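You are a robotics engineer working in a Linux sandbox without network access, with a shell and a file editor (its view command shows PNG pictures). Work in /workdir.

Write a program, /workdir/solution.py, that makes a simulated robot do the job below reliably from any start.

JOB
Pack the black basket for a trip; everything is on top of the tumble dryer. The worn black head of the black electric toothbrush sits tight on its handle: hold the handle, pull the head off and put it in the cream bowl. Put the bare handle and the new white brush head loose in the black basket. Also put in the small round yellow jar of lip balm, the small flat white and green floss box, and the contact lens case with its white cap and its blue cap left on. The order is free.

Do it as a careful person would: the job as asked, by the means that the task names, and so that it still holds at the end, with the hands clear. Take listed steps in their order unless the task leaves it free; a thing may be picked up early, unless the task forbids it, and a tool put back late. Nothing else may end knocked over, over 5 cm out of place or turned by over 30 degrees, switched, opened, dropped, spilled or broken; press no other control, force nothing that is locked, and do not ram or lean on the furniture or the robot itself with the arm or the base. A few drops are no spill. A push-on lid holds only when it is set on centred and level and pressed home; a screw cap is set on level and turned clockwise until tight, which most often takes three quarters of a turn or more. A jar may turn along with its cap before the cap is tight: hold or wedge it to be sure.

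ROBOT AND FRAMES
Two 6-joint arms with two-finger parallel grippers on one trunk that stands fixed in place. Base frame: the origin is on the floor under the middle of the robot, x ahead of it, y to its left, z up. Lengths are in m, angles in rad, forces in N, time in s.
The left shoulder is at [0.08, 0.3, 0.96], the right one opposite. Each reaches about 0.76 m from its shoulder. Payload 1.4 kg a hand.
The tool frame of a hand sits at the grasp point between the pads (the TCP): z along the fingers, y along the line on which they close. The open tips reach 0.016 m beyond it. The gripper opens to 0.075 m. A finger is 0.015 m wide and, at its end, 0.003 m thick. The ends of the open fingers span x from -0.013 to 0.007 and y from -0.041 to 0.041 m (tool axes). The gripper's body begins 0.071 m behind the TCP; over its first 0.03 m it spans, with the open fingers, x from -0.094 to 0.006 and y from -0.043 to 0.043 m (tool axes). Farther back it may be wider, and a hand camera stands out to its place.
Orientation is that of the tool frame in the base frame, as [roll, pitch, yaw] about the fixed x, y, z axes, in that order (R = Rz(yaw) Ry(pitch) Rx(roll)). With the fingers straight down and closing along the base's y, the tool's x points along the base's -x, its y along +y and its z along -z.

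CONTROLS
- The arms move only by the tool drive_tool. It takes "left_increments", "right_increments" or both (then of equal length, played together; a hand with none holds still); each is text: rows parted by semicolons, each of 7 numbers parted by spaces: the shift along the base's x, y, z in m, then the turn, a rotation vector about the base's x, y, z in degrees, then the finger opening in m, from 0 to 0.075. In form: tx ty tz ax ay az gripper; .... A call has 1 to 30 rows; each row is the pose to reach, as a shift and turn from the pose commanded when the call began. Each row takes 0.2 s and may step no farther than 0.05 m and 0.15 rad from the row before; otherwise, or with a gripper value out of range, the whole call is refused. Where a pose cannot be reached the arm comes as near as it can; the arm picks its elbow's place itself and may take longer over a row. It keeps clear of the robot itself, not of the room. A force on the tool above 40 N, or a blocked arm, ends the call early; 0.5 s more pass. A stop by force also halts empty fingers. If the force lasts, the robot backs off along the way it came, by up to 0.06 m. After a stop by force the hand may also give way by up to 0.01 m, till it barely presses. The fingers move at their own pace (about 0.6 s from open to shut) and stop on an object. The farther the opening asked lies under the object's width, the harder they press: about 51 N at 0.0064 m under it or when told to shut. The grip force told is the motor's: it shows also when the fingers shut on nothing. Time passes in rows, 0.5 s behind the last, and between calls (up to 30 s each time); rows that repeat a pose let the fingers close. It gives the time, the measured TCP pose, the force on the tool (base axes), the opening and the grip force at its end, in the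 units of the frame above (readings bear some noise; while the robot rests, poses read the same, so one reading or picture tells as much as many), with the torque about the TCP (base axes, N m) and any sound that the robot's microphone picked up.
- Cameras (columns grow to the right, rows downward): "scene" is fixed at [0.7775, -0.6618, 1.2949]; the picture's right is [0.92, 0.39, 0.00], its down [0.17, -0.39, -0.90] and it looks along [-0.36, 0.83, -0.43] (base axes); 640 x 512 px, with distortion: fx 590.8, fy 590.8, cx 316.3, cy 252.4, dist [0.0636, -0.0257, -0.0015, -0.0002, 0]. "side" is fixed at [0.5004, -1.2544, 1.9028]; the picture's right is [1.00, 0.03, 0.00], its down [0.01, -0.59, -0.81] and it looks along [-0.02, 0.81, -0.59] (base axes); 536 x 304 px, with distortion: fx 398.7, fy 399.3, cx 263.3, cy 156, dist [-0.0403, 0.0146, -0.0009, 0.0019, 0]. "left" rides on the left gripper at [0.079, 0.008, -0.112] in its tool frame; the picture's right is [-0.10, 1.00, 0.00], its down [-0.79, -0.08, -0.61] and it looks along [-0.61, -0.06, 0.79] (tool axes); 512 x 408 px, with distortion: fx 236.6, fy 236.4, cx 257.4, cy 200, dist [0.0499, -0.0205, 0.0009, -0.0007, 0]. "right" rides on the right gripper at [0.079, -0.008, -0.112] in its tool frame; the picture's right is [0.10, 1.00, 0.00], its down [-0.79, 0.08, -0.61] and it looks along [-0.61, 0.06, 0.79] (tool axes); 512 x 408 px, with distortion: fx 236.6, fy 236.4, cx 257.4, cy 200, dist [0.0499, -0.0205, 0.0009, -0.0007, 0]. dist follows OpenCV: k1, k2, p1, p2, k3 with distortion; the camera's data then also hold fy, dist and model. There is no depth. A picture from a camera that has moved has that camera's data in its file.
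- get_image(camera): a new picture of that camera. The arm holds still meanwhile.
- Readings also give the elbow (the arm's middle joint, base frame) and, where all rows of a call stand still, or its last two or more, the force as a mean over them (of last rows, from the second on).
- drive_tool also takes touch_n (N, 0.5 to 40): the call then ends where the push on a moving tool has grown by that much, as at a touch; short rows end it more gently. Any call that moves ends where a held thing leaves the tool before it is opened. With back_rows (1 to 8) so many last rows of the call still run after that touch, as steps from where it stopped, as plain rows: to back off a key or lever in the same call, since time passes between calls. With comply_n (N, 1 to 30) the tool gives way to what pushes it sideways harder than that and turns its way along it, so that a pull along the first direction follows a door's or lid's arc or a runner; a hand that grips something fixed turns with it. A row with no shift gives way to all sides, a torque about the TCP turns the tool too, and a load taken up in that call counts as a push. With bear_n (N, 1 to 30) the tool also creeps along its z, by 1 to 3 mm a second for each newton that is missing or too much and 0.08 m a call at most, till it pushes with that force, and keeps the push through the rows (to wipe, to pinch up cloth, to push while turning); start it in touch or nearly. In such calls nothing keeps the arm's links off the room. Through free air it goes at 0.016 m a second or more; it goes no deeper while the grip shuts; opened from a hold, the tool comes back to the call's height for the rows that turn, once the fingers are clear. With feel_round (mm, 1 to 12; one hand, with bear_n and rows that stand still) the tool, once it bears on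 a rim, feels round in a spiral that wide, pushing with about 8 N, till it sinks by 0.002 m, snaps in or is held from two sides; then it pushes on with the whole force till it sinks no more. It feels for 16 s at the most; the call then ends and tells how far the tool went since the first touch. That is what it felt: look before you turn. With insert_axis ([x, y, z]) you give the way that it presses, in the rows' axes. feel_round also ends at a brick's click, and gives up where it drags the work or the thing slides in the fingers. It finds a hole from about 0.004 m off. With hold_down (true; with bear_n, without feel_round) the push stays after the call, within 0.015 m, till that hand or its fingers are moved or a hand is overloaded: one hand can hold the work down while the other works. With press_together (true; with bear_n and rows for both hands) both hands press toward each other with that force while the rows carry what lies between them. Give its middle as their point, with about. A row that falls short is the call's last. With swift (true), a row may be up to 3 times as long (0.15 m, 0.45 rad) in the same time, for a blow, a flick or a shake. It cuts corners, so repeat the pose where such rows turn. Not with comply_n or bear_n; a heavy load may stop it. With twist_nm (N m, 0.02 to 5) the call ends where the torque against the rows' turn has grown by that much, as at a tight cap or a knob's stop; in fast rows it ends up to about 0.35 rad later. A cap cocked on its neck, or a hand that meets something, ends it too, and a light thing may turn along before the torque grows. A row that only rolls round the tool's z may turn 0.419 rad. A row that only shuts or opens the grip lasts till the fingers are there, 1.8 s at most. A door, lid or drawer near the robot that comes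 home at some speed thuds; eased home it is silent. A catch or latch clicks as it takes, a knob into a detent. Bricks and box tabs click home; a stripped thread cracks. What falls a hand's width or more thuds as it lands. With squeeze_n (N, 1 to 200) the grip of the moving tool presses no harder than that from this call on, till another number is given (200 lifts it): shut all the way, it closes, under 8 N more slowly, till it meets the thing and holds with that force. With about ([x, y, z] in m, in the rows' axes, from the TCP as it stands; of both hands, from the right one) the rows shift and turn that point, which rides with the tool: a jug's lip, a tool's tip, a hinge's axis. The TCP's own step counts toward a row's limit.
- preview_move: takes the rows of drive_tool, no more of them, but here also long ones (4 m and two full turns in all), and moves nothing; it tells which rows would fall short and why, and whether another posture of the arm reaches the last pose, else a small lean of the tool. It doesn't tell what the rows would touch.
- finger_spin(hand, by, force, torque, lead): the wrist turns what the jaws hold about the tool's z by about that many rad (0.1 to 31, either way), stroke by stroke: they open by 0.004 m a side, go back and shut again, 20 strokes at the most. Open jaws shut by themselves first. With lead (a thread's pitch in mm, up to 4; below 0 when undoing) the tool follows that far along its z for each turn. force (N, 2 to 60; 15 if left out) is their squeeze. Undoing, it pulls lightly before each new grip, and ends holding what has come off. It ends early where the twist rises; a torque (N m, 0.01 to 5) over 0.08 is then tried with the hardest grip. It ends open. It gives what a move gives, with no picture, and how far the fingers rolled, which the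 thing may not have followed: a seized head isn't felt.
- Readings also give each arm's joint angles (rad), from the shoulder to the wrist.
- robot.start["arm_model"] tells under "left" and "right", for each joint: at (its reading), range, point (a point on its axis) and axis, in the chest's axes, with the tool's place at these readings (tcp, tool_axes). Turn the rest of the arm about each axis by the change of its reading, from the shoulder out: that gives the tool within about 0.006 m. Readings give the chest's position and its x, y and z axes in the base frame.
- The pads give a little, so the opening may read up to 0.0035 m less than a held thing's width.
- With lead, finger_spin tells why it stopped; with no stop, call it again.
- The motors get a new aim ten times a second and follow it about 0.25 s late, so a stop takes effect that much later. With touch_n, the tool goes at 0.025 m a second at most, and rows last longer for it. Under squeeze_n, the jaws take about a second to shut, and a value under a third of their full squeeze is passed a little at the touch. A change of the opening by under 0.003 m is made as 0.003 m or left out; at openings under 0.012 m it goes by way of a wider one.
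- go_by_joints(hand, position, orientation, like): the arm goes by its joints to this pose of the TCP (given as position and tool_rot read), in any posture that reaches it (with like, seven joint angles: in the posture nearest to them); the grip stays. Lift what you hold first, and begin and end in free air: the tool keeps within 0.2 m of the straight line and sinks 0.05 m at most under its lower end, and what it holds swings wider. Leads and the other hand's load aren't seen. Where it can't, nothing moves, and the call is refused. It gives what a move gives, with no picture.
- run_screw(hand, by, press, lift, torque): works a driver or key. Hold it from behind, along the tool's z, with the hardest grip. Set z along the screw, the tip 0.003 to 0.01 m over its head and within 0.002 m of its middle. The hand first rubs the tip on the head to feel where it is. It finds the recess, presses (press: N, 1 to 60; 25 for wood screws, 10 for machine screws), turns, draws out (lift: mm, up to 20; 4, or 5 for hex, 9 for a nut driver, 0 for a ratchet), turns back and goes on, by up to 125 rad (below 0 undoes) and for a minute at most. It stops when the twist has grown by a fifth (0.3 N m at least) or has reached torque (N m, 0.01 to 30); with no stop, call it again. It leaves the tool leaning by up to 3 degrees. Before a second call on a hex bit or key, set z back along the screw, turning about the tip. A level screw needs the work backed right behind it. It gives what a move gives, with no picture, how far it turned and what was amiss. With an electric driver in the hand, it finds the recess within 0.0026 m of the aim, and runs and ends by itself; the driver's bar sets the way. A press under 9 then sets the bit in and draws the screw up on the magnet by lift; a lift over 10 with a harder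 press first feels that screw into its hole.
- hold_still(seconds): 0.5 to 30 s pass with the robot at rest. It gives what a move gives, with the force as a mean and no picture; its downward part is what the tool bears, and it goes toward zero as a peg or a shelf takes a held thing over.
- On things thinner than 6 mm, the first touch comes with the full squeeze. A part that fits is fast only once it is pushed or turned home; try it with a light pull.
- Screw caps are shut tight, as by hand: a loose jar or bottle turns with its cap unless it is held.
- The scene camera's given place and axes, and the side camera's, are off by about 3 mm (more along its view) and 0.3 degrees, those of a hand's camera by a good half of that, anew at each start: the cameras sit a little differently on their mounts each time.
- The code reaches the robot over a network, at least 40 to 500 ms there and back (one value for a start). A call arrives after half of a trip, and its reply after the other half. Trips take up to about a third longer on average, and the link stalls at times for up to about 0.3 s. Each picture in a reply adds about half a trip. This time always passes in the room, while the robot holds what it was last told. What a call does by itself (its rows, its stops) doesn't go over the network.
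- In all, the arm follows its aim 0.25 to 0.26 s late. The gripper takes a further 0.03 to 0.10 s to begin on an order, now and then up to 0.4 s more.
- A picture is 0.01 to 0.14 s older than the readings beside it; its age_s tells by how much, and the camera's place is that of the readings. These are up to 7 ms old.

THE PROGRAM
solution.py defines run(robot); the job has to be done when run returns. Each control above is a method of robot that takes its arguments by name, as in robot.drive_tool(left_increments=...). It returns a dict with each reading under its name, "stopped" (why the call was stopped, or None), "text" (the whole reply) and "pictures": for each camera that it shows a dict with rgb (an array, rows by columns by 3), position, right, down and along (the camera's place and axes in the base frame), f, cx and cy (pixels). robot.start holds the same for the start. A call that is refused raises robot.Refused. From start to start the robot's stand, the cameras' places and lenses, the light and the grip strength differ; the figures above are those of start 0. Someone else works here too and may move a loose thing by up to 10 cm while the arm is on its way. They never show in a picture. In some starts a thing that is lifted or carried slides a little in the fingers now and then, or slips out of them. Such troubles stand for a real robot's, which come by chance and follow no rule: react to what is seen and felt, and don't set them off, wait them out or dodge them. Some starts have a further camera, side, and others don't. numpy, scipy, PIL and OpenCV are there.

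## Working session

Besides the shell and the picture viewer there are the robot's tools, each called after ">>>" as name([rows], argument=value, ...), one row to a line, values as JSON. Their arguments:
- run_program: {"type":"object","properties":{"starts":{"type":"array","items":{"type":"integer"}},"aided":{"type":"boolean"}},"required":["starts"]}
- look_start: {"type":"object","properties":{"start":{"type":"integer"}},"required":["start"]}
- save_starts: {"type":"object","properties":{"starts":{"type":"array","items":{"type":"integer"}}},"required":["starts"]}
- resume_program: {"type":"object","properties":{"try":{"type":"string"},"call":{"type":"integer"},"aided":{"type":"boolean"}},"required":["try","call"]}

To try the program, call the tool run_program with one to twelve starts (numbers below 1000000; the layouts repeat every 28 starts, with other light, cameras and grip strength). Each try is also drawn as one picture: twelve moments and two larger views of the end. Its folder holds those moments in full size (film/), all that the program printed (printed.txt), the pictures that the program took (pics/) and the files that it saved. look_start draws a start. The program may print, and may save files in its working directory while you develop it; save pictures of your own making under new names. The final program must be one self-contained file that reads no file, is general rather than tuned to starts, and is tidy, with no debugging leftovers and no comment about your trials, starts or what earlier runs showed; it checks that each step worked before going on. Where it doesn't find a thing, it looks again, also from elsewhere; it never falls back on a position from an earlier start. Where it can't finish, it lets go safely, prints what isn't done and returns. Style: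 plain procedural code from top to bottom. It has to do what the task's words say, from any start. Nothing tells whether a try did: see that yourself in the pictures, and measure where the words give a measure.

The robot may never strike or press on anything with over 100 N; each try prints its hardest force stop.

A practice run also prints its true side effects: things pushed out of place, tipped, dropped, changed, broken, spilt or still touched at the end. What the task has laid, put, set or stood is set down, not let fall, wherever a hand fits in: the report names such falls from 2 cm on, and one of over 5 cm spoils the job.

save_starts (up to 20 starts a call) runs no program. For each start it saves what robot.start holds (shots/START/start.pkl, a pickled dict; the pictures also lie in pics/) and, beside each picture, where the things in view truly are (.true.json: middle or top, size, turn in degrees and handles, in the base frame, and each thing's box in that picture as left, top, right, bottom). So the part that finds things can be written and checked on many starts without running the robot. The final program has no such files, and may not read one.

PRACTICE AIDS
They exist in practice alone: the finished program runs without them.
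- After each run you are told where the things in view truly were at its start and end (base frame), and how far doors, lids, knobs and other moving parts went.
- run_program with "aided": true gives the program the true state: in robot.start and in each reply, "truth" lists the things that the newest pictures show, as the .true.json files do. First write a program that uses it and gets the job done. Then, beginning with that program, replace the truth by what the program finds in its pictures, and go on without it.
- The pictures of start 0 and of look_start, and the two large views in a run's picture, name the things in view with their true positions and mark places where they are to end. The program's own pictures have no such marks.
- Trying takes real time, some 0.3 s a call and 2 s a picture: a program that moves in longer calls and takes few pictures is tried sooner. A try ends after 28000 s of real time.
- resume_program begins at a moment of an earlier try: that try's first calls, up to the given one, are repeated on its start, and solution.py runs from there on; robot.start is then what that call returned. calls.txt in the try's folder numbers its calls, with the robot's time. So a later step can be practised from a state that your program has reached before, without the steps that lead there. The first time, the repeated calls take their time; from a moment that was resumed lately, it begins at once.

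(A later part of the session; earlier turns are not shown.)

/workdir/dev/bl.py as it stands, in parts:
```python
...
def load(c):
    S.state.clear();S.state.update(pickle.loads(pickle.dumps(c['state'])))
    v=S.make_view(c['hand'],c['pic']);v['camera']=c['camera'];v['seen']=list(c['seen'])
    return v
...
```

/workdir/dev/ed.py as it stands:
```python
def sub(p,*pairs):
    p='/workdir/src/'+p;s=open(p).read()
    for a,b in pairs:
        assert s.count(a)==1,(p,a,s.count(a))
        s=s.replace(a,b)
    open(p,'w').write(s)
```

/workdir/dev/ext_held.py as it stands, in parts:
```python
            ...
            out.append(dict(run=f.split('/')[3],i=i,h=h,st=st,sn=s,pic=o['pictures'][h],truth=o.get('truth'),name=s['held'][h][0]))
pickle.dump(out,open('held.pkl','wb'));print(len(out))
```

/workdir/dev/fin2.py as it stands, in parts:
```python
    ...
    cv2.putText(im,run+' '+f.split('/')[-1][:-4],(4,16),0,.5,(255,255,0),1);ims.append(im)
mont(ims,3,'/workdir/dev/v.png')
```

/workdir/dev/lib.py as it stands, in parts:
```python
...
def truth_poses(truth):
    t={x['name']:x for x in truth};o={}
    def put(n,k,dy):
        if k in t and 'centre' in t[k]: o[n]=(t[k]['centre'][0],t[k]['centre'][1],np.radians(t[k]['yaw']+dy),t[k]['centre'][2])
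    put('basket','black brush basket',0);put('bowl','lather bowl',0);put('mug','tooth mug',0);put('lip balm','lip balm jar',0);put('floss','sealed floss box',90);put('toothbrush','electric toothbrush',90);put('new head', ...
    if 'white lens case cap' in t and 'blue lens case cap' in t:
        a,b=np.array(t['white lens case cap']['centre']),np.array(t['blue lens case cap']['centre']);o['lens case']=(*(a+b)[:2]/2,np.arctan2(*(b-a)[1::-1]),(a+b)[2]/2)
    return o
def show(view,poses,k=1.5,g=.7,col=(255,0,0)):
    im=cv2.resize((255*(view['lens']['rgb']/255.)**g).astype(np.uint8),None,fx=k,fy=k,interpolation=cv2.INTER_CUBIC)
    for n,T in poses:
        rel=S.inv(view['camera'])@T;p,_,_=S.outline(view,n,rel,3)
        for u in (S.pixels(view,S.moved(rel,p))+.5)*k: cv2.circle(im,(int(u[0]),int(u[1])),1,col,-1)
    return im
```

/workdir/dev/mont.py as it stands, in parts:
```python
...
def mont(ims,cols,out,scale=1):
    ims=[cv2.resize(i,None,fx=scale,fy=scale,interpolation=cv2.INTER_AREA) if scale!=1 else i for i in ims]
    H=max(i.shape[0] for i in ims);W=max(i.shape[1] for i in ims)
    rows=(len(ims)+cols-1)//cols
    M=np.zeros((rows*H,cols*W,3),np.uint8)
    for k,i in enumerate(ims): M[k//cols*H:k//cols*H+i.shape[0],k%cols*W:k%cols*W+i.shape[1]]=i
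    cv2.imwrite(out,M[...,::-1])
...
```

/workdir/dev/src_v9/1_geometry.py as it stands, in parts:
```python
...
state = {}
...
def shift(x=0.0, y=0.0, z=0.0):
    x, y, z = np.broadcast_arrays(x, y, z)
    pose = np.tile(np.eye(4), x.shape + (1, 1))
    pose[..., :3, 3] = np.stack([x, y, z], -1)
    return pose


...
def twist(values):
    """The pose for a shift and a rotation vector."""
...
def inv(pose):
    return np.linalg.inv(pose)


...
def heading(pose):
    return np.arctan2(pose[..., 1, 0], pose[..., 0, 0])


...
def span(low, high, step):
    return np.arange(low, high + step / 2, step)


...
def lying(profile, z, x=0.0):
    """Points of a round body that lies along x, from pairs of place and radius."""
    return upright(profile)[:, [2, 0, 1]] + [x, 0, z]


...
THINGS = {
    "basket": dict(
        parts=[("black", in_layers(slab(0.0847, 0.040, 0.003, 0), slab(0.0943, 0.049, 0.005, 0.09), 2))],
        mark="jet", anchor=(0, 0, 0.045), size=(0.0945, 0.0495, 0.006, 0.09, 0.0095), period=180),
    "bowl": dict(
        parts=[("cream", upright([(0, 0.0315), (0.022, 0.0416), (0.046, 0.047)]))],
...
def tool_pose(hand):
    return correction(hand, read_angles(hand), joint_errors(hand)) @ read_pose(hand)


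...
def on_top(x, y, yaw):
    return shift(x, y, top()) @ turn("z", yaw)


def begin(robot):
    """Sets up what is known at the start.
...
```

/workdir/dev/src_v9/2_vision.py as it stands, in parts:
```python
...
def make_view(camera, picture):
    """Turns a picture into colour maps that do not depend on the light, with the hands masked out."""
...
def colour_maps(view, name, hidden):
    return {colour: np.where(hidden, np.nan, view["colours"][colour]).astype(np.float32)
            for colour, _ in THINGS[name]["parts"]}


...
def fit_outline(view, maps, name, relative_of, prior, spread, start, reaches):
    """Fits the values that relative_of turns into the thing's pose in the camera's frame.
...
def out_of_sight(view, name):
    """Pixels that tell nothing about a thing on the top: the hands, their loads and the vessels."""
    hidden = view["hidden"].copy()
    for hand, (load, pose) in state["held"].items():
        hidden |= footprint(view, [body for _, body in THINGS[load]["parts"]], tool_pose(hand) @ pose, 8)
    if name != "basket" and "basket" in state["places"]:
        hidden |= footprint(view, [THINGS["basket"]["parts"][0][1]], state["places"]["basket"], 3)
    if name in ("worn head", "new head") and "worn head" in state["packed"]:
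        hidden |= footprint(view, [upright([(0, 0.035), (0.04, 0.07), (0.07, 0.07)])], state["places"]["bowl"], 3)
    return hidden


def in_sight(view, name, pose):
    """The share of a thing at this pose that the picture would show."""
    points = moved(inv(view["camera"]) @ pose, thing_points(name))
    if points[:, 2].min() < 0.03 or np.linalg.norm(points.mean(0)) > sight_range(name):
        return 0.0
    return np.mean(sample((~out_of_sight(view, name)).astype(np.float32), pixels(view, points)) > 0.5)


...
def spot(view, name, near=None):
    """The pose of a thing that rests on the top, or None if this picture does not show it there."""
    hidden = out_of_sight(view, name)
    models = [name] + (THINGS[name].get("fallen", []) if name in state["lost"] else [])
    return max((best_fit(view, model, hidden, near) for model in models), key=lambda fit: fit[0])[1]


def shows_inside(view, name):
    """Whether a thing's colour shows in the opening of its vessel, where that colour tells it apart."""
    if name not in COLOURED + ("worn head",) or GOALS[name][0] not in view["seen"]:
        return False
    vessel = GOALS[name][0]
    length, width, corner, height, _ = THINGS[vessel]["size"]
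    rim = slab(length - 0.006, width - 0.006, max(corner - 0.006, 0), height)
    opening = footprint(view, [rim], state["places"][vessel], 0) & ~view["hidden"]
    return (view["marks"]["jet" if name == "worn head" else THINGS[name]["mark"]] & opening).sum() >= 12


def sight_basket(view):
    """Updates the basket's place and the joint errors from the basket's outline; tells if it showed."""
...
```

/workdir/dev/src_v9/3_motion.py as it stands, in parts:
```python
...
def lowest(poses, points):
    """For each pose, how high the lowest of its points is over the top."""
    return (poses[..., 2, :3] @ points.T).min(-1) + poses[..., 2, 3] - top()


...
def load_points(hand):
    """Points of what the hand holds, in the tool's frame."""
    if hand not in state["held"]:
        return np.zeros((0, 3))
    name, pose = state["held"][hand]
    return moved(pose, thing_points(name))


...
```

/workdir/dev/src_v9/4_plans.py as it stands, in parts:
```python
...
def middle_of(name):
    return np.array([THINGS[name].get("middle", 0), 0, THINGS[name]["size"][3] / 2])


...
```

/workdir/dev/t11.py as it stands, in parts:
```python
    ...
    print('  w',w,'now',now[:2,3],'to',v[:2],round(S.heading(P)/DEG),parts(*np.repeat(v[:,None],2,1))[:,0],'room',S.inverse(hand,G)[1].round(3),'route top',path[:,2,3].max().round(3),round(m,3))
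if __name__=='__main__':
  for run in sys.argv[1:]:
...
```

```bash
cd /workdir/dev; python - <<'E'
from ed import sub
sub('2_vision.py',('''def shows_inside(view, name):''','''def sight_load(view):
    """Corrects the pose of a long load that shows to have slid along itself in the fingers; tells how far it had."""
    hand = view["name"]
    name, pose = state["held"][hand]
    maps = colour_maps(view, name, view["hidden"])
    to_camera = inv(view["camera"]) @ tool_pose(hand)
    spread = np.diag([0.015, 0.001, 0.002, 0.002, 0.001, 0.1, 0.03]) ** 2
    fits = []
    for slide in span(-0.03, 0.03, 0.005):
        values, _, quality, visible = fit_outline(
            view, maps, name, lambda values: to_camera @ twist(values[1:]) @ pose @ shift(values[0]),
            np.zeros(7), spread, np.r_[slide, np.zeros(6)], (7, 5, 4, 3, 3))
        fits.append((quality[0], visible[0], values))
    return fits


def shows_inside(view, name):'''))
E
cat > th.py <<'E'
from lib import *
S.log=lambda *a:0
np.set_printoptions(suppress=True,linewidth=200,precision=2)
D=pickle.load(open('held.pkl','rb'))
NM={'handle':'electric toothbrush','worn head':'worn brush head','new head':'new brush head'}
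def setup(d):
    S.begin(types.SimpleNamespace(start=d['st']));S.state.update(pickle.loads(pickle.dumps(d['sn'])));S.state['trace']=[]
    v=S.make_view(d['h'],d['pic']);return v
def err(d,pose):
    t={x['name']:x for x in d['truth'] or [] if 'centre' in x}
    if NM[d['name']] not in t: return np.nan
    P=S.tool_pose(d['h'])@pose
    e=(P@S.shift(0,0,S.middle_of(d['name'])[2]))[:3,3]-t[NM[d['name']]]['centre']
    if 'black brush basket' in t: e[:2]-=S.state['places']['basket'][:2,3]-t['black brush basket']['centre'][:2]
    return e@P[:3,0]*1e3
def height(d): return S.lowest(S.tool_pose(d['h']),S.load_points(d['h']))
if __name__=='__main__':
    name,lo,hi=sys.argv[1],float(sys.argv[2]),float(sys.argv[3]);ims=[];k=0
    for d in D:
        if d['name']!=name: continue
        v=setup(d)
        if not lo<height(d)<hi: continue
        pose=S.state['held'][d['h']][1];t0=time.time()
        fits=S.sight_load(v);q,vis,x=max(fits,key=lambda f:f[0]-2*abs(f[2][0]))
        new=S.twist(x[1:])@pose@S.shift(x[0])
        print(k,d['run'],d['i'],'q %.2f vis %.2f slide %.0f tip %.0f | err %.0f -> %.0f | q0 %.2f'%(q,vis,x[0]*1e3,np.degrees(x[5]),err(d,pose),err(d,new),fits[6][0]))
        im=show(v,[(name,S.tool_pose(d['h'])@new)],1.0,.5)[40:260,180:340].copy();cv2.putText(im,str(k),(2,14),0,.5,(255,255,0),1);ims.append(im);k+=1
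    mont(ims,10,'/workdir/dev/v.png')
E
time python th.py "worn head" 0.04 0.2
```

```text
0 024_start46 165 q 0.62 vis 0.44 slide 1 tip -4 | err 0 -> 2 | q0 0.53
1 024_start47 159 q 0.65 vis 0.45 slide -0 tip -4 | err -2 -> -2 | q0 0.57
2 024_start48 162 q 0.73 vis 0.48 slide -1 tip -6 | err 6 -> 5 | q0 0.64
3 024_start49 167 q 0.64 vis 0.40 slide 3 tip -4 | err 6 -> 9 | q0 0.58
4 024_start50 165 q 0.17 vis 0.12 slide 1 tip -2 | err 6 -> 7 | q0 0.17
5 024_start50 167 q 0.17 vis 0.11 slide 0 tip -0 | err -3 -> -3 | q0 0.17
6 024_start51 165 q 0.67 vis 0.44 slide 3 tip -1 | err 2 -> 5 | q0 0.67
7 024_start53 160 q 0.17 vis 0.06 slide 0 tip -2 | err -6 -> -6 | q0 0.17
8 025_start49 208 q 0.68 vis 0.53 slide 0 tip 2 | err -5 -> -6 | q0 0.68
9 025_start52 164 q 0.17 vis 0.07 slide 19 tip 3 | err -37 -> -17 | q0 0.00
10 025_start54 167 q 0.70 vis 0.48 slide -2 tip -6 | err -0 -> -2 | q0 0.68
11 025_start55 163 q 0.63 vis 0.47 slide -2 tip -5 | err -6 -> -8 | q0 0.35
12 025_start56 160 q 0.62 vis 0.17 slide 18 tip 3 | err 1 -> 19 | q0 0.57
13 025_start57 159 q 0.30 vis 0.48 slide -14 tip -4 | err -0 -> -14 | q0 0.00
14 025_start58 161 q 0.61 vis 0.44 slide 0 tip -3 | err -7 -> -6 | q0 0.61
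15 025_start59 160 q 0.86 vis 0.14 slide 18 tip 1 | err -9 -> 9 | q0 0.67
16 025_start60 174 q 0.17 vis 0.13 slide -0 tip 2 | err -1 -> -2 | q0 0.17
17 025_start61 161 q 0.67 vis 0.18 slide 17 tip 4 | err 0 -> 18 | q0 0.55
18 027_start62 165 q 0.80 vis 0.20 slide 16 tip 5 | err -4 -> 12 | q0 0.73
19 027_start63 159 q 0.60 vis 0.40 slide 2 tip -1 | err -6 -> -4 | q0 0.60
20 027_start64 187 q 0.72 vis 0.40 slide 5 tip -1 | err -9 -> -4 | q0 0.72
21 027_start65 162 q 0.72 vis 0.49 slide -3 tip -5 | err 3 -> 1 | q0 0.72
22 027_start66 159 q 0.60 vis 0.44 slide 1 tip -2 | err -10 -> -9 | q0 0.60
23 027_start66 161 q 0.62 vis 0.43 slide 1 tip -2 | err -5 -> -3 | q0 0.62
24 027_start67 161 q 0.68 vis 0.47 slide -2 tip -4 | err 3 -> 1 | q0 0.39
25 027_start68 162 q 0.71 vis 0.46 slide -1 tip -5 | err -0 -> -0 | q0 0.71
26 027_start69 157 q 0.63 vis 0.42 slide 3 tip -0 | err -1 -> 2 | q0 0.63
27 027_start70 165 q 0.47 vis 0.53 slide -1 tip -2 | err -6 -> -6 | q0 0.47
28 027_start70 167 q 0.61 vis 0.48 slide 4 tip -4 | err -5 -> -1 | q0 0.60
29 027_start71 161 q 0.65 vis 0.38 slide 6 tip -2 | err -7 -> -2 | q0 0.65
30 027_start72 162 q 0.67 vis 0.18 slide 17 tip 2 | err -5 -> 12 | q0 0.58
31 027_start73 163 q 0.59 vis 0.44 slide 1 tip -4 | err -3 -> -2 | q0 0.59
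32 027_start73 165 q 0.64 vis 0.46 slide 2 tip -4 | err -3 -> -1 | q0 0.64
33 027_start73 167 q 0.59 vis 0.41 slide 3 tip -5 | err -7 -> -4 | q0 0.59
34 028_start72 161 q 0.75 vis 0.44 slide 1 tip -2 | err 1 -> 2 | q0 0.75
35 028_start73 162 q 0.62 vis 0.43 slide 4 tip -4 | err -9 -> -5 | q0 0.62
36 028_start73 164 q 0.64 vis 0.41 slide 4 tip -5 | err -8 -> -4 | q0 0.61
37 028_start74 162 q 0.67 vis 0.43 slide 4 tip -7 | err -13 -> -9 | q0 0.67
38 028_start75 161 q 0.00 vis 0.14 slide 0 tip 0 | err -5 -> -5 | q0 0.00
39 028_start75 163 q 0.17 vis 0.09 slide 0 tip 3 | err -1 -> -0 | q0 0.17
40 028_start76 164 q 0.67 vis 0.26 slide 16 tip 3 | err -2 -> 14 | q0 0.58
41 028_start77 195 q 0.63 vis 0.52 slide 3 tip -6 | err -15 -> -12 | q0 0.63
42 028_start78 162 q 0.33 vis 0.09 slide 4 tip 2 | err 1 -> 5 | q0 0.33
43 028_start79 163 q 0.64 vis 0.46 slide -2 tip -4 | err 5 -> 3 | q0 0.62
44 028_start80 161 q 0.64 vis 0.45 slide 2 tip -0 | err -12 -> -11 | q0 0.54
45 028_start81 161 q 0.33 vis 0.12 slide -1 tip 6 | err -4 -> -5 | q0 0.33
46 032_start100 161 q 0.69 vis 0.46 slide -1 tip -6 | err -3 -> -4 | q0 0.39
47 032_start102 161 q 0.52 vis 0.53 slide 2 tip -5 | err -14 -> -12 | q0 0.52
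48 032_start102 163 q 0.67 vis 0.13 slide 16 tip -0 | err -11 -> 5 | q0 0.50
real	0m10.436s
user	0m10.275s
sys	0m0.245s
```

View /workdir/dev/v.png

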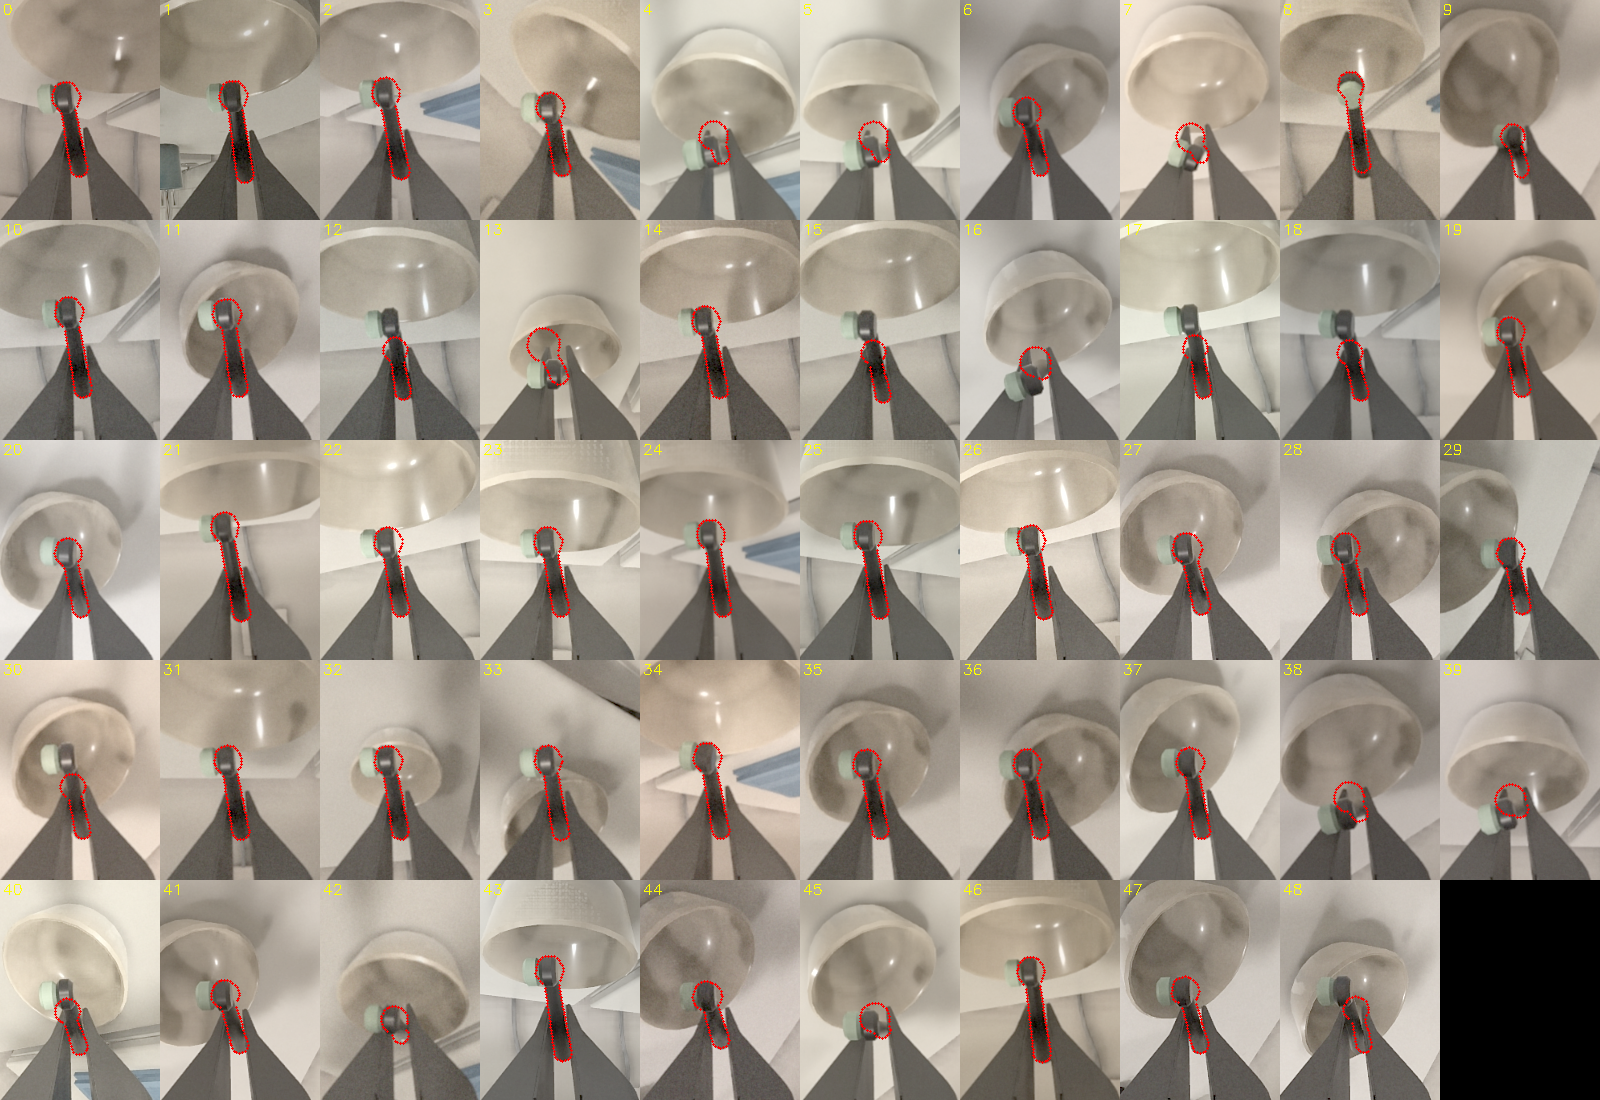

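```bash
cd /workdir/dev; cp src_v9/2_vision.py ../src/2_vision.py; cat > th2.py <<'E'
from th import *
ims=[];k=0;E=[]
for d in D:
    if d['name']!='handle': continue
    v=setup(d);h=d['h']
    if height(d)>0.012 or np.linalg.norm(S.tool_pose(h)[:2,3]-S.state['places']['basket'][:2,3])<0.05: continue
    P=S.tool_pose(h)@S.state['held'].pop(h)[1];P=S.on_top(*P[:2,3],S.heading(P));S.state['places']['handle']=P;S.state['resting'].append('handle')
    S.sight_basket(v);share=S.in_sight(v,'handle',P);S.state['trace']=[]
    Q=S.spot(v,'handle',P);tr=sorted(S.state['trace'],key=lambda t:-t[-1])[0]
    T=S.inv(S.tool_pose(h))
    e0=err(d,T@P);e1=err(d,T@Q) if Q is not None else np.nan
    print(k,d['run'][:3],d['run'][9:],'share %.2f err %.0f -> %.0f'%(share,e0,e1),(S.inv(P)@Q)[:2,3]*1e3 if Q is not None else None,tr[2],tr[3],tr[4])
    im=show(v,[('handle',Q if Q is not None else S.on_top(*tr[1]))],1.0,.5,(255,0,0) if Q is not None else (0,0,255))[20:240,180:340].copy();cv2.putText(im,str(k),(2,14),0,.5,(255,255,0),1);ims.append(im);k+=1
mont(ims,10,'/workdir/dev/v.png')
E
python th2.py
```

```text
0 024 46 share 0.62 err -4 -> nan None [0.23] [0.81] [0.   0.   0.34 0.  ]
1 024 47 share 0.67 err -1 -> nan None [0.24] [0.72] [0.61 0.   0.19 0.  ]
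2 024 48 share 0.70 err -0 -> nan None [0.35] [0.71] [0.61 0.   0.03 0.  ]
3 024 49 share 0.67 err -7 -> nan None [0.12] [0.64] [0.78 0.   0.4  0.  ]
4 024 50 share 0.63 err -4 -> nan None [0.51] [0.75] [0.85 0.   0.4  0.  ]
5 024 51 share 0.70 err -2 -> nan None [0.24] [0.81] [0.   0.4  0.24 0.  ]
6 024 53 share 0.70 err -1 -> nan None [0.39] [0.72] [ 0.85 -0.6   0.4   0.  ]
7 025 49 share 0.67 err -8 -> nan None [0.13] [0.85] [0.07 0.4  0.4  0.  ]
8 025 52 share 0.65 err -6 -> nan None [0.4] [0.86] [0.85 0.   0.17 0.  ]
9 025 54 share 0.65 err 0 -> nan None [0.14] [0.8] [0.85 0.   0.18 0.  ]
10 025 56 share 0.67 err 0 -> nan None [0.13] [0.85] [0.34 0.4  0.4  0.  ]
11 025 57 share 0.62 err 0 -> nan None [0.49] [0.75] [0.85 0.   0.4  0.  ]
12 025 58 share 0.72 err -5 -> nan None [0.18] [0.86] [0.68 0.   0.4  0.  ]
13 025 59 share 0.62 err -4 -> nan None [0.17] [0.81] [0.  0.  0.4 0. ]
14 025 60 share 0.65 err -1 -> nan None [0.6] [0.86] [0.85 0.   0.38 0.  ]
15 025 61 share 0.73 err -2 -> nan None [0.34] [0.72] [0.8  0.   0.39 0.  ]
16 027 63 share 0.72 err -3 -> nan None [0.37] [0.86] [0.21 0.4  0.4  0.  ]
17 027 64 share 0.68 err -3 -> nan None [0.31] [0.79] [0.56 0.   0.4  0.  ]
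18 027 65 share 0.67 err 1 -> nan None [0.29] [0.65] [ 0.85  0.   -0.21  0.  ]
19 027 66 share 0.65 err -3 -> nan None [0.27] [0.82] [0.57 0.   0.38 0.  ]
20 027 67 share 0.73 err -3 -> nan None [0.11] [0.89] [0.5 0.4 0.4 0. ]
21 027 68 share 0.58 err -1 -> nan None [0.31] [0.65] [ 0.85  0.   -0.14  0.  ]
22 027 69 share 0.70 err -2 -> nan None [0.42] [0.74] [ 0.67 -0.49  0.4   0.  ]
23 027 70 share 0.62 err -1 -> nan None [0.39] [0.81] [0.   0.   0.33 0.  ]
24 027 71 share 0.70 err -5 -> nan None [0.4] [0.82] [ 0.85 -0.6   0.33  0.  ]
25 027 72 share 0.68 err -3 -> nan None [0.32] [0.82] [0.63 0.   0.23 0.  ]
26 027 73 share 0.65 err -1 -> nan None [0.22] [0.78] [0.64 0.   0.29 0.  ]
27 028 72 share 0.70 err -3 -> nan None [0.22] [0.79] [ 0.23  0.4  -0.05  0.  ]
28 028 73 share 0.68 err -1 -> nan None [0.4] [0.71] [ 0.77  0.   -0.34  0.  ]
29 028 74 share 0.70 err -4 -> nan None [0.23] [0.8] [0.53 0.4  0.39 0.  ]
30 028 75 share 0.73 err 6 -> nan None [0.47] [0.76] [ 0.85 -0.6   0.4   0.  ]
31 028 76 share 0.70 err -4 -> nan None [0.08] [0.93] [0.47 0.4  0.   0.  ]
32 028 77 share 0.72 err 12 -> nan None [0.56] [0.71] [ 0.77  0.   -0.06  0.  ]
33 028 78 share 0.70 err 3 -> nan None [0.48] [0.78] [ 0.85 -0.6   0.4   0.  ]
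34 028 79 share 0.73 err 0 -> nan None [0.26] [0.84] [0.19 0.4  0.4  0.  ]
35 028 80 share 0.70 err -2 -> nan None [0.56] [0.79] [ 0.85 -0.6   0.4   0.  ]
36 028 81 share 0.60 err 1 -> nan None [0.53] [0.85] [ 0.85 -0.6   0.4   0.  ]
37 032 100 share 0.70 err -4 -> nan None [0.27] [0.83] [0.   0.   0.22 0.  ]
38 032 102 share 0.65 err -3 -> nan None [0.37] [0.77] [0.04 0.4  0.3  0.  ]
```

View /workdir/dev/v.png

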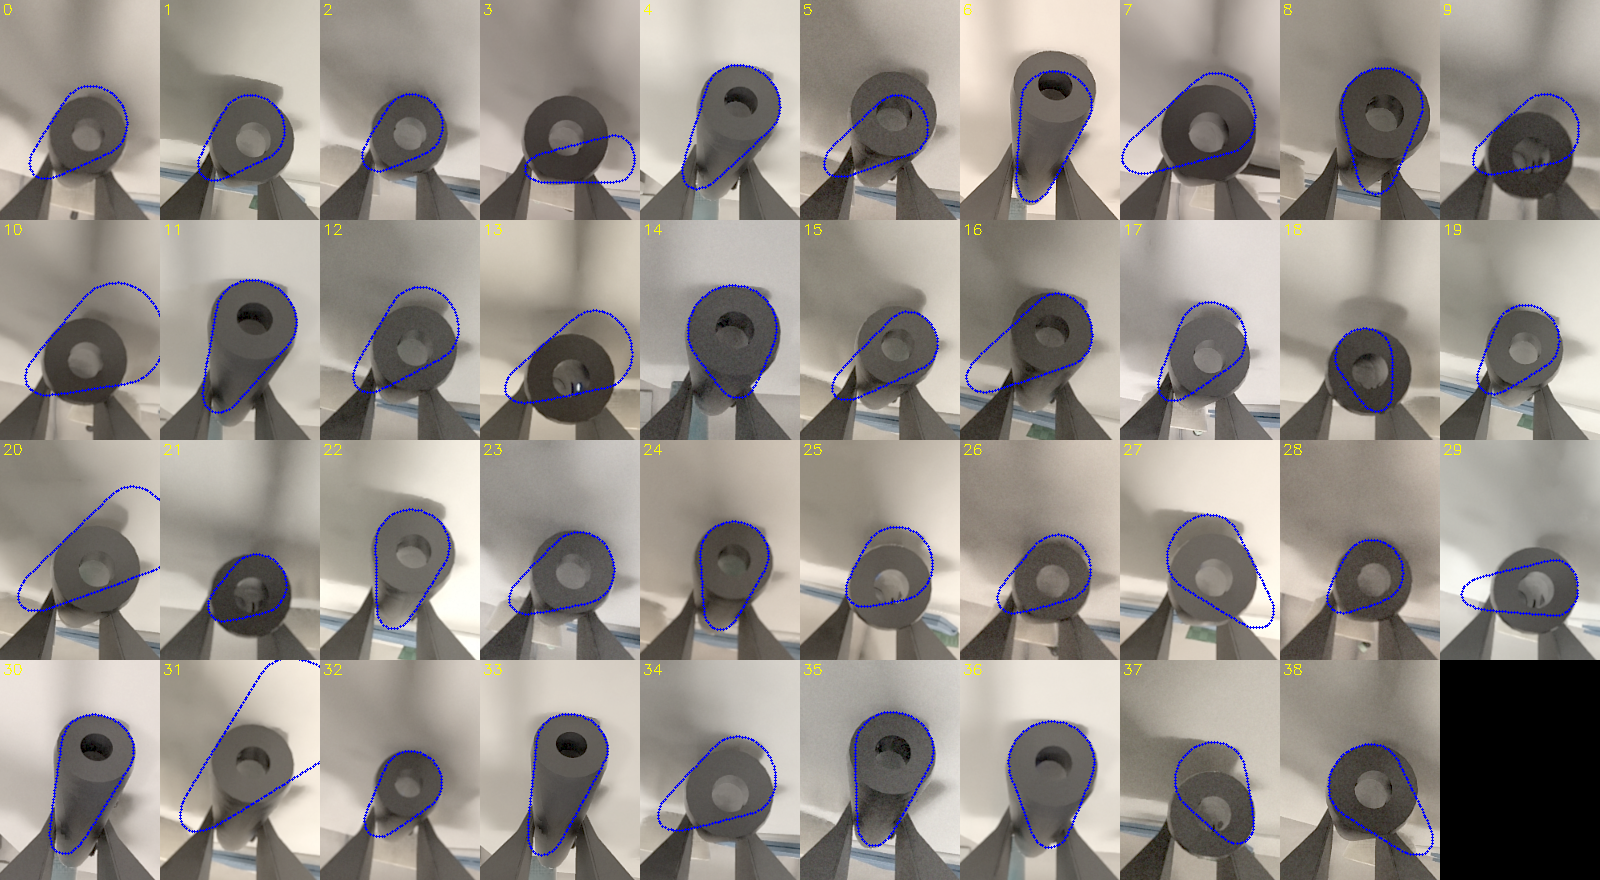

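```bash
cd /workdir/dev; python - <<'E'
from ed import sub
sub('2_vision.py',('''def shows_inside(view, name):''','''def sight_load(view):
    """Corrects the pose of a long load that shows to have slid along itself in the fingers; tells how far it had."""
    hand = view["name"]
    name, pose = state["held"][hand]
    maps = colour_maps(view, name, view["hidden"])
    to_camera = inv(view["camera"]) @ tool_pose(hand)
    spread = np.diag([0.015, 0.001, 0.002, 0.002, 0.001, 0.12, 0.03]) ** 2
    fits = []
    for slide in span(-0.02, 0.02, 0.01):
        values, _, quality, visible = fit_outline(
            view, maps, name, lambda values: to_camera @ twist(values[1:]) @ pose @ shift(values[0]),
            np.zeros(7), spread, np.r_[slide, np.zeros(6)], (24, 16, 12, 8, 5, 3, 3))
        fits.append((quality[0], visible[0], values))
    return fits


def shows_inside(view, name):'''))
E
cat > th3.py <<'E'
from th import *
ims=[];k=0
for d in D:
    if d['name']!='handle': continue
    v=setup(d);h=d['h']
    if height(d)>0.012 or np.linalg.norm(S.tool_pose(h)[:2,3]-S.state['places']['basket'][:2,3])<0.05: continue
    pose=S.state['held'][h][1]
    fits=S.sight_load(v);q,vis,x=max(fits,key=lambda f:f[0]-2*abs(f[2][0]))
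    new=S.twist(x[1:])@pose@S.shift(x[0])
    print(k,d['run'][:3],d['run'][9:],'q %.2f vis %.2f slide %.0f tip %.0f | err %.0f -> %.0f |'%(q,vis,x[0]*1e3,np.degrees(x[5]),err(d,pose),err(d,new)),[round(f[2][0]*1e3) for f in fits])
    im=show(v,[('handle',S.tool_pose(h)@new)],1.0,.5)[20:240,180:340].copy();cv2.putText(im,str(k),(2,14),0,.5,(255,255,0),1);ims.append(im);k+=1
mont(ims,10,'/workdir/dev/v.png')
E
python th3.py
```

```text
0 024 46 q 1.00 vis 0.72 slide 11 tip 4 | err -2 -> 9 | [11, 11, 11, 11, 11]
1 024 47 q 0.88 vis 0.75 slide 9 tip 8 | err -1 -> 6 | [6, 6, 9, 14, 10]
2 024 48 q 0.95 vis 0.74 slide 7 tip 2 | err 0 -> 6 | [7, 7, 7, 7, 7]
3 024 49 q 0.96 vis 0.76 slide 17 tip 6 | err -6 -> 11 | [17, 17, 17, 17, 17]
4 024 50 q 0.86 vis 0.74 slide 10 tip -0 | err -3 -> 6 | [2, 2, 9, 9, 10]
5 024 51 q 0.87 vis 0.75 slide 5 tip 1 | err -2 -> 5 | [-4, -4, 5, 5, 5]
6 024 53 q 0.94 vis 0.74 slide 12 tip 2 | err -0 -> 12 | [6, 6, 6, 12, 12]
7 025 49 q 0.99 vis 0.77 slide 18 tip 6 | err -8 -> 10 | [0, 18, 18, 18, 18]
8 025 52 q 0.82 vis 0.77 slide 14 tip 3 | err -6 -> 9 | [4, 5, 14, 14, 14]
9 025 54 q 0.90 vis 0.66 slide 4 tip 2 | err 1 -> 7 | [4, 4, 4, 4, 4]
10 025 56 q 0.93 vis 0.75 slide 6 tip 4 | err 1 -> 7 | [6, 6, 6, 6, 6]
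11 025 57 q 0.92 vis 0.73 slide 10 tip -2 | err 0 -> 12 | [2, 2, 2, 10, 10]
12 025 58 q 0.95 vis 0.74 slide 12 tip 3 | err -4 -> 8 | [-41, 12, 12, 12, 12]
13 025 59 q 0.98 vis 0.62 slide 10 tip 8 | err -3 -> 8 | [11, 10, 11, 3, 5]
14 025 60 q 0.80 vis 0.75 slide 12 tip -3 | err -0 -> 11 | [2, 2, 2, 12, 12]
15 025 61 q 0.95 vis 0.74 slide 5 tip 6 | err -1 -> 5 | [5, 5, 5, 5, 5]
16 027 63 q 0.90 vis 0.74 slide 10 tip 2 | err -3 -> 7 | [-1, -4, 10, 10, 10]
17 027 64 q 0.80 vis 0.70 slide 11 tip 4 | err -3 -> 8 | [11, 11, 11, 11, 16]
18 027 65 q 0.95 vis 0.67 slide 2 tip 6 | err 0 -> 4 | [5, 2, 2, 8, 0]
19 027 66 q 0.92 vis 0.72 slide 10 tip 2 | err -2 -> 8 | [2, 10, 10, 10, 10]
20 027 67 q 0.88 vis 0.75 slide 11 tip 7 | err -3 -> 9 | [9, 9, 11, 9, 9]
21 027 68 q 0.98 vis 0.65 slide 8 tip 4 | err -1 -> 9 | [8, 8, 8, 8, 8]
22 027 69 q 0.84 vis 0.74 slide 6 tip 2 | err -2 -> 5 | [-6, 6, 5, 5, 8]
23 027 70 q 1.00 vis 0.73 slide 10 tip 3 | err -0 -> 9 | [10, 10, 10, 10, 10]
24 027 71 q 0.85 vis 0.70 slide 9 tip 2 | err -5 -> 6 | [-1, 9, 10, 10, 10]
25 027 72 q 1.00 vis 0.70 slide 8 tip 2 | err -3 -> 6 | [8, 8, 8, 8, 8]
26 027 73 q 0.97 vis 0.73 slide 10 tip 4 | err -0 -> 9 | [10, 10, 10, 10, 10]
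27 028 72 q 0.77 vis 0.75 slide 9 tip 5 | err -3 -> 5 | [11, 9, 9, 11, 11]
28 028 73 q 0.95 vis 0.75 slide 10 tip 3 | err -0 -> 9 | [10, 10, 10, 10, 10]
29 028 74 q 0.97 vis 0.71 slide 9 tip 3 | err -4 -> 6 | [9, 9, 9, 9, 9]
30 028 75 q 0.93 vis 0.72 slide 4 tip -1 | err 6 -> 12 | [-2, -2, 4, 5, 4]
31 028 76 q 0.85 vis 0.73 slide 8 tip -1 | err -4 -> 4 | [-3, -3, 8, 8, 8]
32 028 77 q 0.77 vis 0.67 slide -0 tip -4 | err 14 -> 12 | [-1, 0, 0, 0, 0]
33 028 78 q 0.89 vis 0.71 slide 7 tip -1 | err 3 -> 10 | [1, 1, 1, 7, 7]
34 028 79 q 0.85 vis 0.77 slide 5 tip 4 | err 1 -> 5 | [5, 5, 5, 5, 5]
35 028 80 q 0.92 vis 0.78 slide 13 tip 3 | err -2 -> 9 | [-8, 4, 4, 13, 13]
36 028 81 q 0.93 vis 0.76 slide 10 tip -0 | err 2 -> 12 | [1, 1, 1, 10, 10]
37 032 100 q 0.93 vis 0.66 slide 6 tip 5 | err -4 -> 4 | [7, 6, 6, 2, 6]
38 032 102 q 1.00 vis 0.76 slide 13 tip 4 | err -3 -> 8 | [4, 13, 13, 13, 13]
```

View /workdir/dev/v.png

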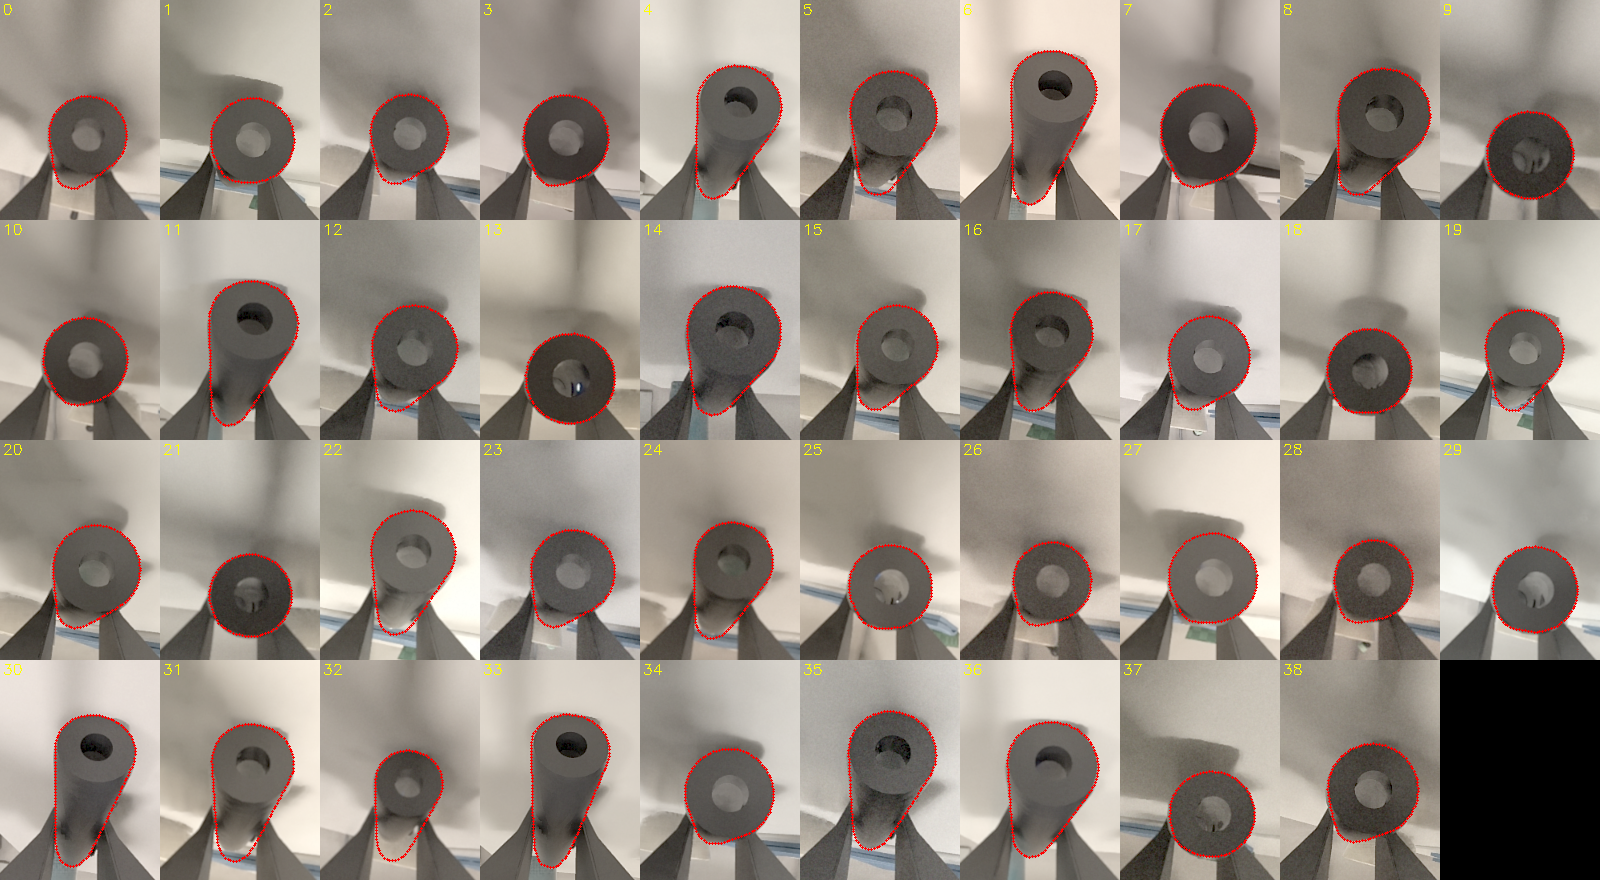

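```bash
cd /workdir/dev; grep -n -A1 "^HANDLE = " ../src/1_geometry.py; cat > th4.py <<'E'
from th import *
base=list(S.HANDLE)
sel=[]
for d in D:
    if d['name']!='handle': continue
    v=setup(d);h=d['h']
    if height(d)>0.012 or np.linalg.norm(S.tool_pose(h)[:2,3]-S.state['places']['basket'][:2,3])<0.05: continue
    sel.append(d)
for ends in eval(sys.argv[1]):
    S.THINGS['handle']['parts']=[('black',S.lying(base[:5]+ends,S.HANDLE_AXIS))];r=[]
    for d in sel:
        v=setup(d);pose=S.state['held'][d['h']][1]
        fits=S.sight_load(v);q,vis,x=max(fits,key=lambda f:f[0]-2*abs(f[2][0]))
        r.append((q,err(d,pose),err(d,S.twist(x[1:])@pose@S.shift(x[0])),np.ptp([f[2][0]*1e3 for f in fits[1:4]])))
    r=np.array(r);print(ends,'q',np.percentile(r[:,0],[0,10,50]),'before',r[:,1].mean().round(1),r[:,1].std().round(1),'after',r[:,2].mean().round(1),r[:,2].std().round(1),np.abs(r[:,2]).max().round(),'ptp',np.percentile(r[:,3],[50,90]))
E
python th4.py "[base[5:],[(0.075,0.0115)],[(0.075,0.012)],[(0.075,0.0125)],[(0.075,0.013)],[(0.07,0.0128),(0.075,0.012)]]"
```

```text
138:HANDLE = [(-0.075, 0.0056), (-0.0706, 0.0118), (-0.045, 0.0137), (-0.01, 0.0135), (0.02, 0.0131),
139-          (0.0724, 0.012), (0.0754, 0.009)]
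[(0.0724, 0.012), (0.0754, 0.009)] q [0.77 0.82 0.93] before -1.3 3.5 after 7.9 2.5 12.0 ptp [0.63 9.04]
[(0.075, 0.0115)] q [0.77 0.83 0.94] before -1.3 3.5 after 8.0 2.3 12.0 ptp [0.41 8.75]
[(0.075, 0.012)] q [0.77 0.82 0.92] before -1.3 3.5 after 5.4 2.5 10.0 ptp [0.82 8.72]
[(0.075, 0.0125)] q [0.75 0.8  0.9 ] before -1.3 3.5 after 2.8 2.6 9.0 ptp [0.65 9.16]
[(0.075, 0.013)] q [0.66 0.79 0.89] before -1.3 3.5 after 0.2 2.9 7.0 ptp [0.67 9.57]
[(0.07, 0.0128), (0.075, 0.012)] q [0.74 0.77 0.94] before -1.3 3.5 after 4.7 2.4 9.0 ptp [0.33 9.72]
```

```bash
cd /workdir; cat > solution.py <<'E'
def run(robot):
    r = robot.start
    for k in ("time","right_position","right_tool_rot","right_finger_gap"): print(k, r.get(k))
    r = robot.get_image(camera="right")
    for t in r.get("truth", []):
        if t["name"] in ("black brush basket","electric toothbrush") and "centre" in t: print(t["name"], t["centre"], t["yaw"], t["tilt"], t["foot_top_z"])
E
```

```text
(no output)
```

>>> resume_program(try="031_start102", call=170, aided=true)

```text
start 102: the program ran to its end; ended at 304 s after 1 calls; force stops 0; side effects: toothbrush is still touched; picture: runs/035_start102/film.png
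truly, at the start (base frame, m): electric toothbrush middle [0.556, 0.12, 0.866], turned -90.0 degrees; black brush basket top [0.53, -0.02, 0.853], turned 0.0 degrees; lip balm jar middle [0.59, -0.13, 0.863], turned -90.0 degrees; sealed floss box middle [0.52, 0.22, 0.858], turned -90.0 degrees; contact lens case middle [0.5, -0.14, 0.856], turned 0.0 degrees; new brush head middle [0.569, -0.231, 0.856], turned 0.0 degrees; tumble dryer start button middle [0.354, -0.235, 0.76], slid to -0.0 (shut 0.0, open 0.002); tumble dryer water tank middle [0.428, 0.208, 0.768], slid to 0.0 (shut 0.0, open 0.2); washing machine start button middle [0.374, 0.395, 0.76], slid to -0.0 (shut 0.0, open 0.002); worn brush head middle [0.439, 0.12, 0.865], turned -90.0 degrees; white lens case cap middle [0.484, -0.14, 0.86], turned 0.0 degrees; blue lens case cap middle [0.516, -0.14, 0.86], turned 0.0 degrees; tumble dryer power button middle [0.354, -0.13, 0.76], slid to -0.0 (shut 0.0, open 0.002); washing machine power button middle [0.374, 0.5, 0.76], slid to -0.0 (shut 0.0, open 0.002); lather bowl middle [0.65, 0.22, 0.873], turned -90.0 degrees; blue hand towel middle [0.631, 0.485, 0.858], its own corners [[0.478, 0.384, 0.855], [0.778, 0.384, 0.854], [0.779, 0.392, 0.863], [0.481, 0.393, 0.864]], 58% lying open
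truly, at the end (base frame, m): electric toothbrush middle [0.493, 0.118, 0.865], turned 92.0 degrees; lip balm jar middle [0.579, -0.004, 0.867], turned -67.0 degrees; sealed floss box middle [0.512, -0.03, 0.862], turned -177.0 degrees; new brush head middle [0.528, -0.012, 0.884], turned 162.0 degrees; black brush basket middle [0.53, -0.02, 0.895], turned 0.0 degrees; tumble dryer water tank middle [0.428, 0.208, 0.768], slid to 0.0 (shut 0.0, open 0.2); lather bowl middle [0.648, 0.217, 0.873], turned -78.0 degrees; worn brush head middle [0.663, 0.21, 0.882], turned -54.0 degrees; washing machine start button middle [0.374, 0.395, 0.76], slid to -0.0 (shut 0.0, open 0.002); washing machine power button middle [0.374, 0.5, 0.76], slid to -0.0 (shut 0.0, open 0.002); blue hand towel middle [0.631, 0.485, 0.858], its own corners [[0.478, 0.384, 0.855], [0.778, 0.384, 0.854], [0.779, 0.392, 0.863], [0.481, 0.393, 0.864]], 58% lying open; tooth mug middle [0.75, -0.2, 0.898], turned -90.0 degrees
truly, parts that move: tumble dryer start button slides from 0 (shut) to 2 (open) mm: -0 at the start, -0 to -0 on the way, -0 at the end; tumble dryer water tank slides from 0 (shut) to 200 (open) mm: 0 at the start, 0 to 0 on the way, 0 at the end; washing machine start button slides from 0 (shut) to 2 (open) mm: -0 at the start, -0 to -0 on the way, -0 at the end; tumble dryer power button slides from 0 (shut) to 2 (open) mm: -0 at the start, -0 to -0 on the way, -0 at the end; washing machine power button slides from 0 (shut) to 2 (open) mm: -0 at the start, -0 to -0 on the way, -0 at the end
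time 303.7
right_position [0.4942, 0.1228, 0.8782]
right_tool_rot [3.004, 0.724, 3.135]
right_finger_gap 0.0269
electric toothbrush [0.493, 0.118, 0.865] 92.0 90 [0.846, 0.883]
black brush basket [0.53, -0.02, 0.895] 0.0 0 [0.85, 0.94]
```

>>> resume_program(try="031_start102", call=171, aided=true)

```text
start 102: the program ran to its end; ended at 310 s after 1 calls; force stops 0; side effects: toothbrush is still touched; picture: runs/036_start102/film.png
truly, at the start (base frame, m): electric toothbrush middle [0.556, 0.12, 0.866], turned -90.0 degrees; black brush basket top [0.53, -0.02, 0.853], turned 0.0 degrees; lip balm jar middle [0.59, -0.13, 0.863], turned -90.0 degrees; sealed floss box middle [0.52, 0.22, 0.858], turned -90.0 degrees; contact lens case middle [0.5, -0.14, 0.856], turned 0.0 degrees; new brush head middle [0.569, -0.231, 0.856], turned 0.0 degrees; tumble dryer start button middle [0.354, -0.235, 0.76], slid to -0.0 (shut 0.0, open 0.002); tumble dryer water tank middle [0.428, 0.208, 0.768], slid to 0.0 (shut 0.0, open 0.2); washing machine start button middle [0.374, 0.395, 0.76], slid to -0.0 (shut 0.0, open 0.002); worn brush head middle [0.439, 0.12, 0.865], turned -90.0 degrees; white lens case cap middle [0.484, -0.14, 0.86], turned 0.0 degrees; blue lens case cap middle [0.516, -0.14, 0.86], turned 0.0 degrees; tumble dryer power button middle [0.354, -0.13, 0.76], slid to -0.0 (shut 0.0, open 0.002); washing machine power button middle [0.374, 0.5, 0.76], slid to -0.0 (shut 0.0, open 0.002); lather bowl middle [0.65, 0.22, 0.873], turned -90.0 degrees; blue hand towel middle [0.631, 0.485, 0.858], its own corners [[0.478, 0.384, 0.855], [0.778, 0.384, 0.854], [0.779, 0.392, 0.863], [0.481, 0.393, 0.864]], 58% lying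 open
truly, at the end (base frame, m): electric toothbrush middle [0.5, -0.022, 0.956], turned 97.0 degrees; lip balm jar middle [0.579, -0.004, 0.867], turned -67.0 degrees; new brush head middle [0.528, -0.012, 0.884], turned 162.0 degrees; toothbrush power button middle [0.528, -0.004, 0.951], slid to -0.0 (shut 0.0, open 0.003); white lens case cap middle [0.5, -0.041, 0.88], turned 84.0 degrees; black brush basket middle [0.53, -0.02, 0.895], turned 0.0 degrees; tumble dryer program dial middle [0.346, 0.025, 0.776], turned to 0.0 degrees (shut 0.0, open 315.0); washing machine start button middle [0.374, 0.395, 0.76], slid to -0.0 (shut 0.0, open 0.002); worn brush head middle [0.663, 0.21, 0.882], turned -54.0 degrees; washing machine power button middle [0.374, 0.5, 0.76], slid to -0.0 (shut 0.0, open 0.002); lather bowl middle [0.648, 0.217, 0.873], turned -78.0 degrees; tumble dryer water tank middle [0.428, 0.208, 0.768], slid to 0.0 (shut 0.0, open 0.2); tooth mug middle [0.75, -0.2, 0.898], turned -90.0 degrees; blue hand towel middle [0.631, 0.485, 0.858], its own corners [[0.478, 0.384, 0.855], [0.778, 0.384, 0.854], [0.779, 0.392, 0.863], [0.481, 0.393, 0.864]], 58% lying open; washing machine program dial middle [0.366, 0.655, 0.776], turned to 0.0 degrees (shut 0.0, open 315.0); laundry pod middle [0.599, 0.684, 0.863], turned -65.0 degrees
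truly, parts that move: tumble dryer start button slides from 0 (shut) to 2 (open) mm: -0 at the start, -0 to -0 on the way, -0 at the end; tumble dryer water tank slides from 0 (shut) to 200 (open) mm: 0 at the start, 0 to 0 on the way, 0 at the end; washing machine start button slides from 0 (shut) to 2 (open) mm: -0 at the start, -0 to -0 on the way, -0 at the end; tumble dryer power button slides from 0 (shut) to 2 (open) mm: -0 at the start, -0 to -0 on the way, -0 at the end; washing machine power button slides from 0 (shut) to 2 (open) mm: -0 at the start, -0 to -0 on the way, -0 at the end; toothbrush power button slides from 0 (shut) to 3 (open) mm: -0 at the start, -0 to -0 on the way, -0 at the end; tumble dryer program dial turns from 0 (shut) to 315 (open) degrees: 0 at the start, 0 to 0 on the way, 0 at the end; washing machine program dial turns from 0 (shut) to 315 (open) degrees: 0 at the start, 0 to 0 on the way, 0 at the end
time 309.3
right_position [0.5035, -0.018, 0.9711]
right_tool_rot [2.999, 0.731, -3.048]
right_finger_gap 0.0269
electric toothbrush [0.5, -0.021, 0.957] 97.0 90 [0.939, 0.976]
black brush basket [0.53, -0.02, 0.895] 0.0 0 [0.85, 0.94]
```

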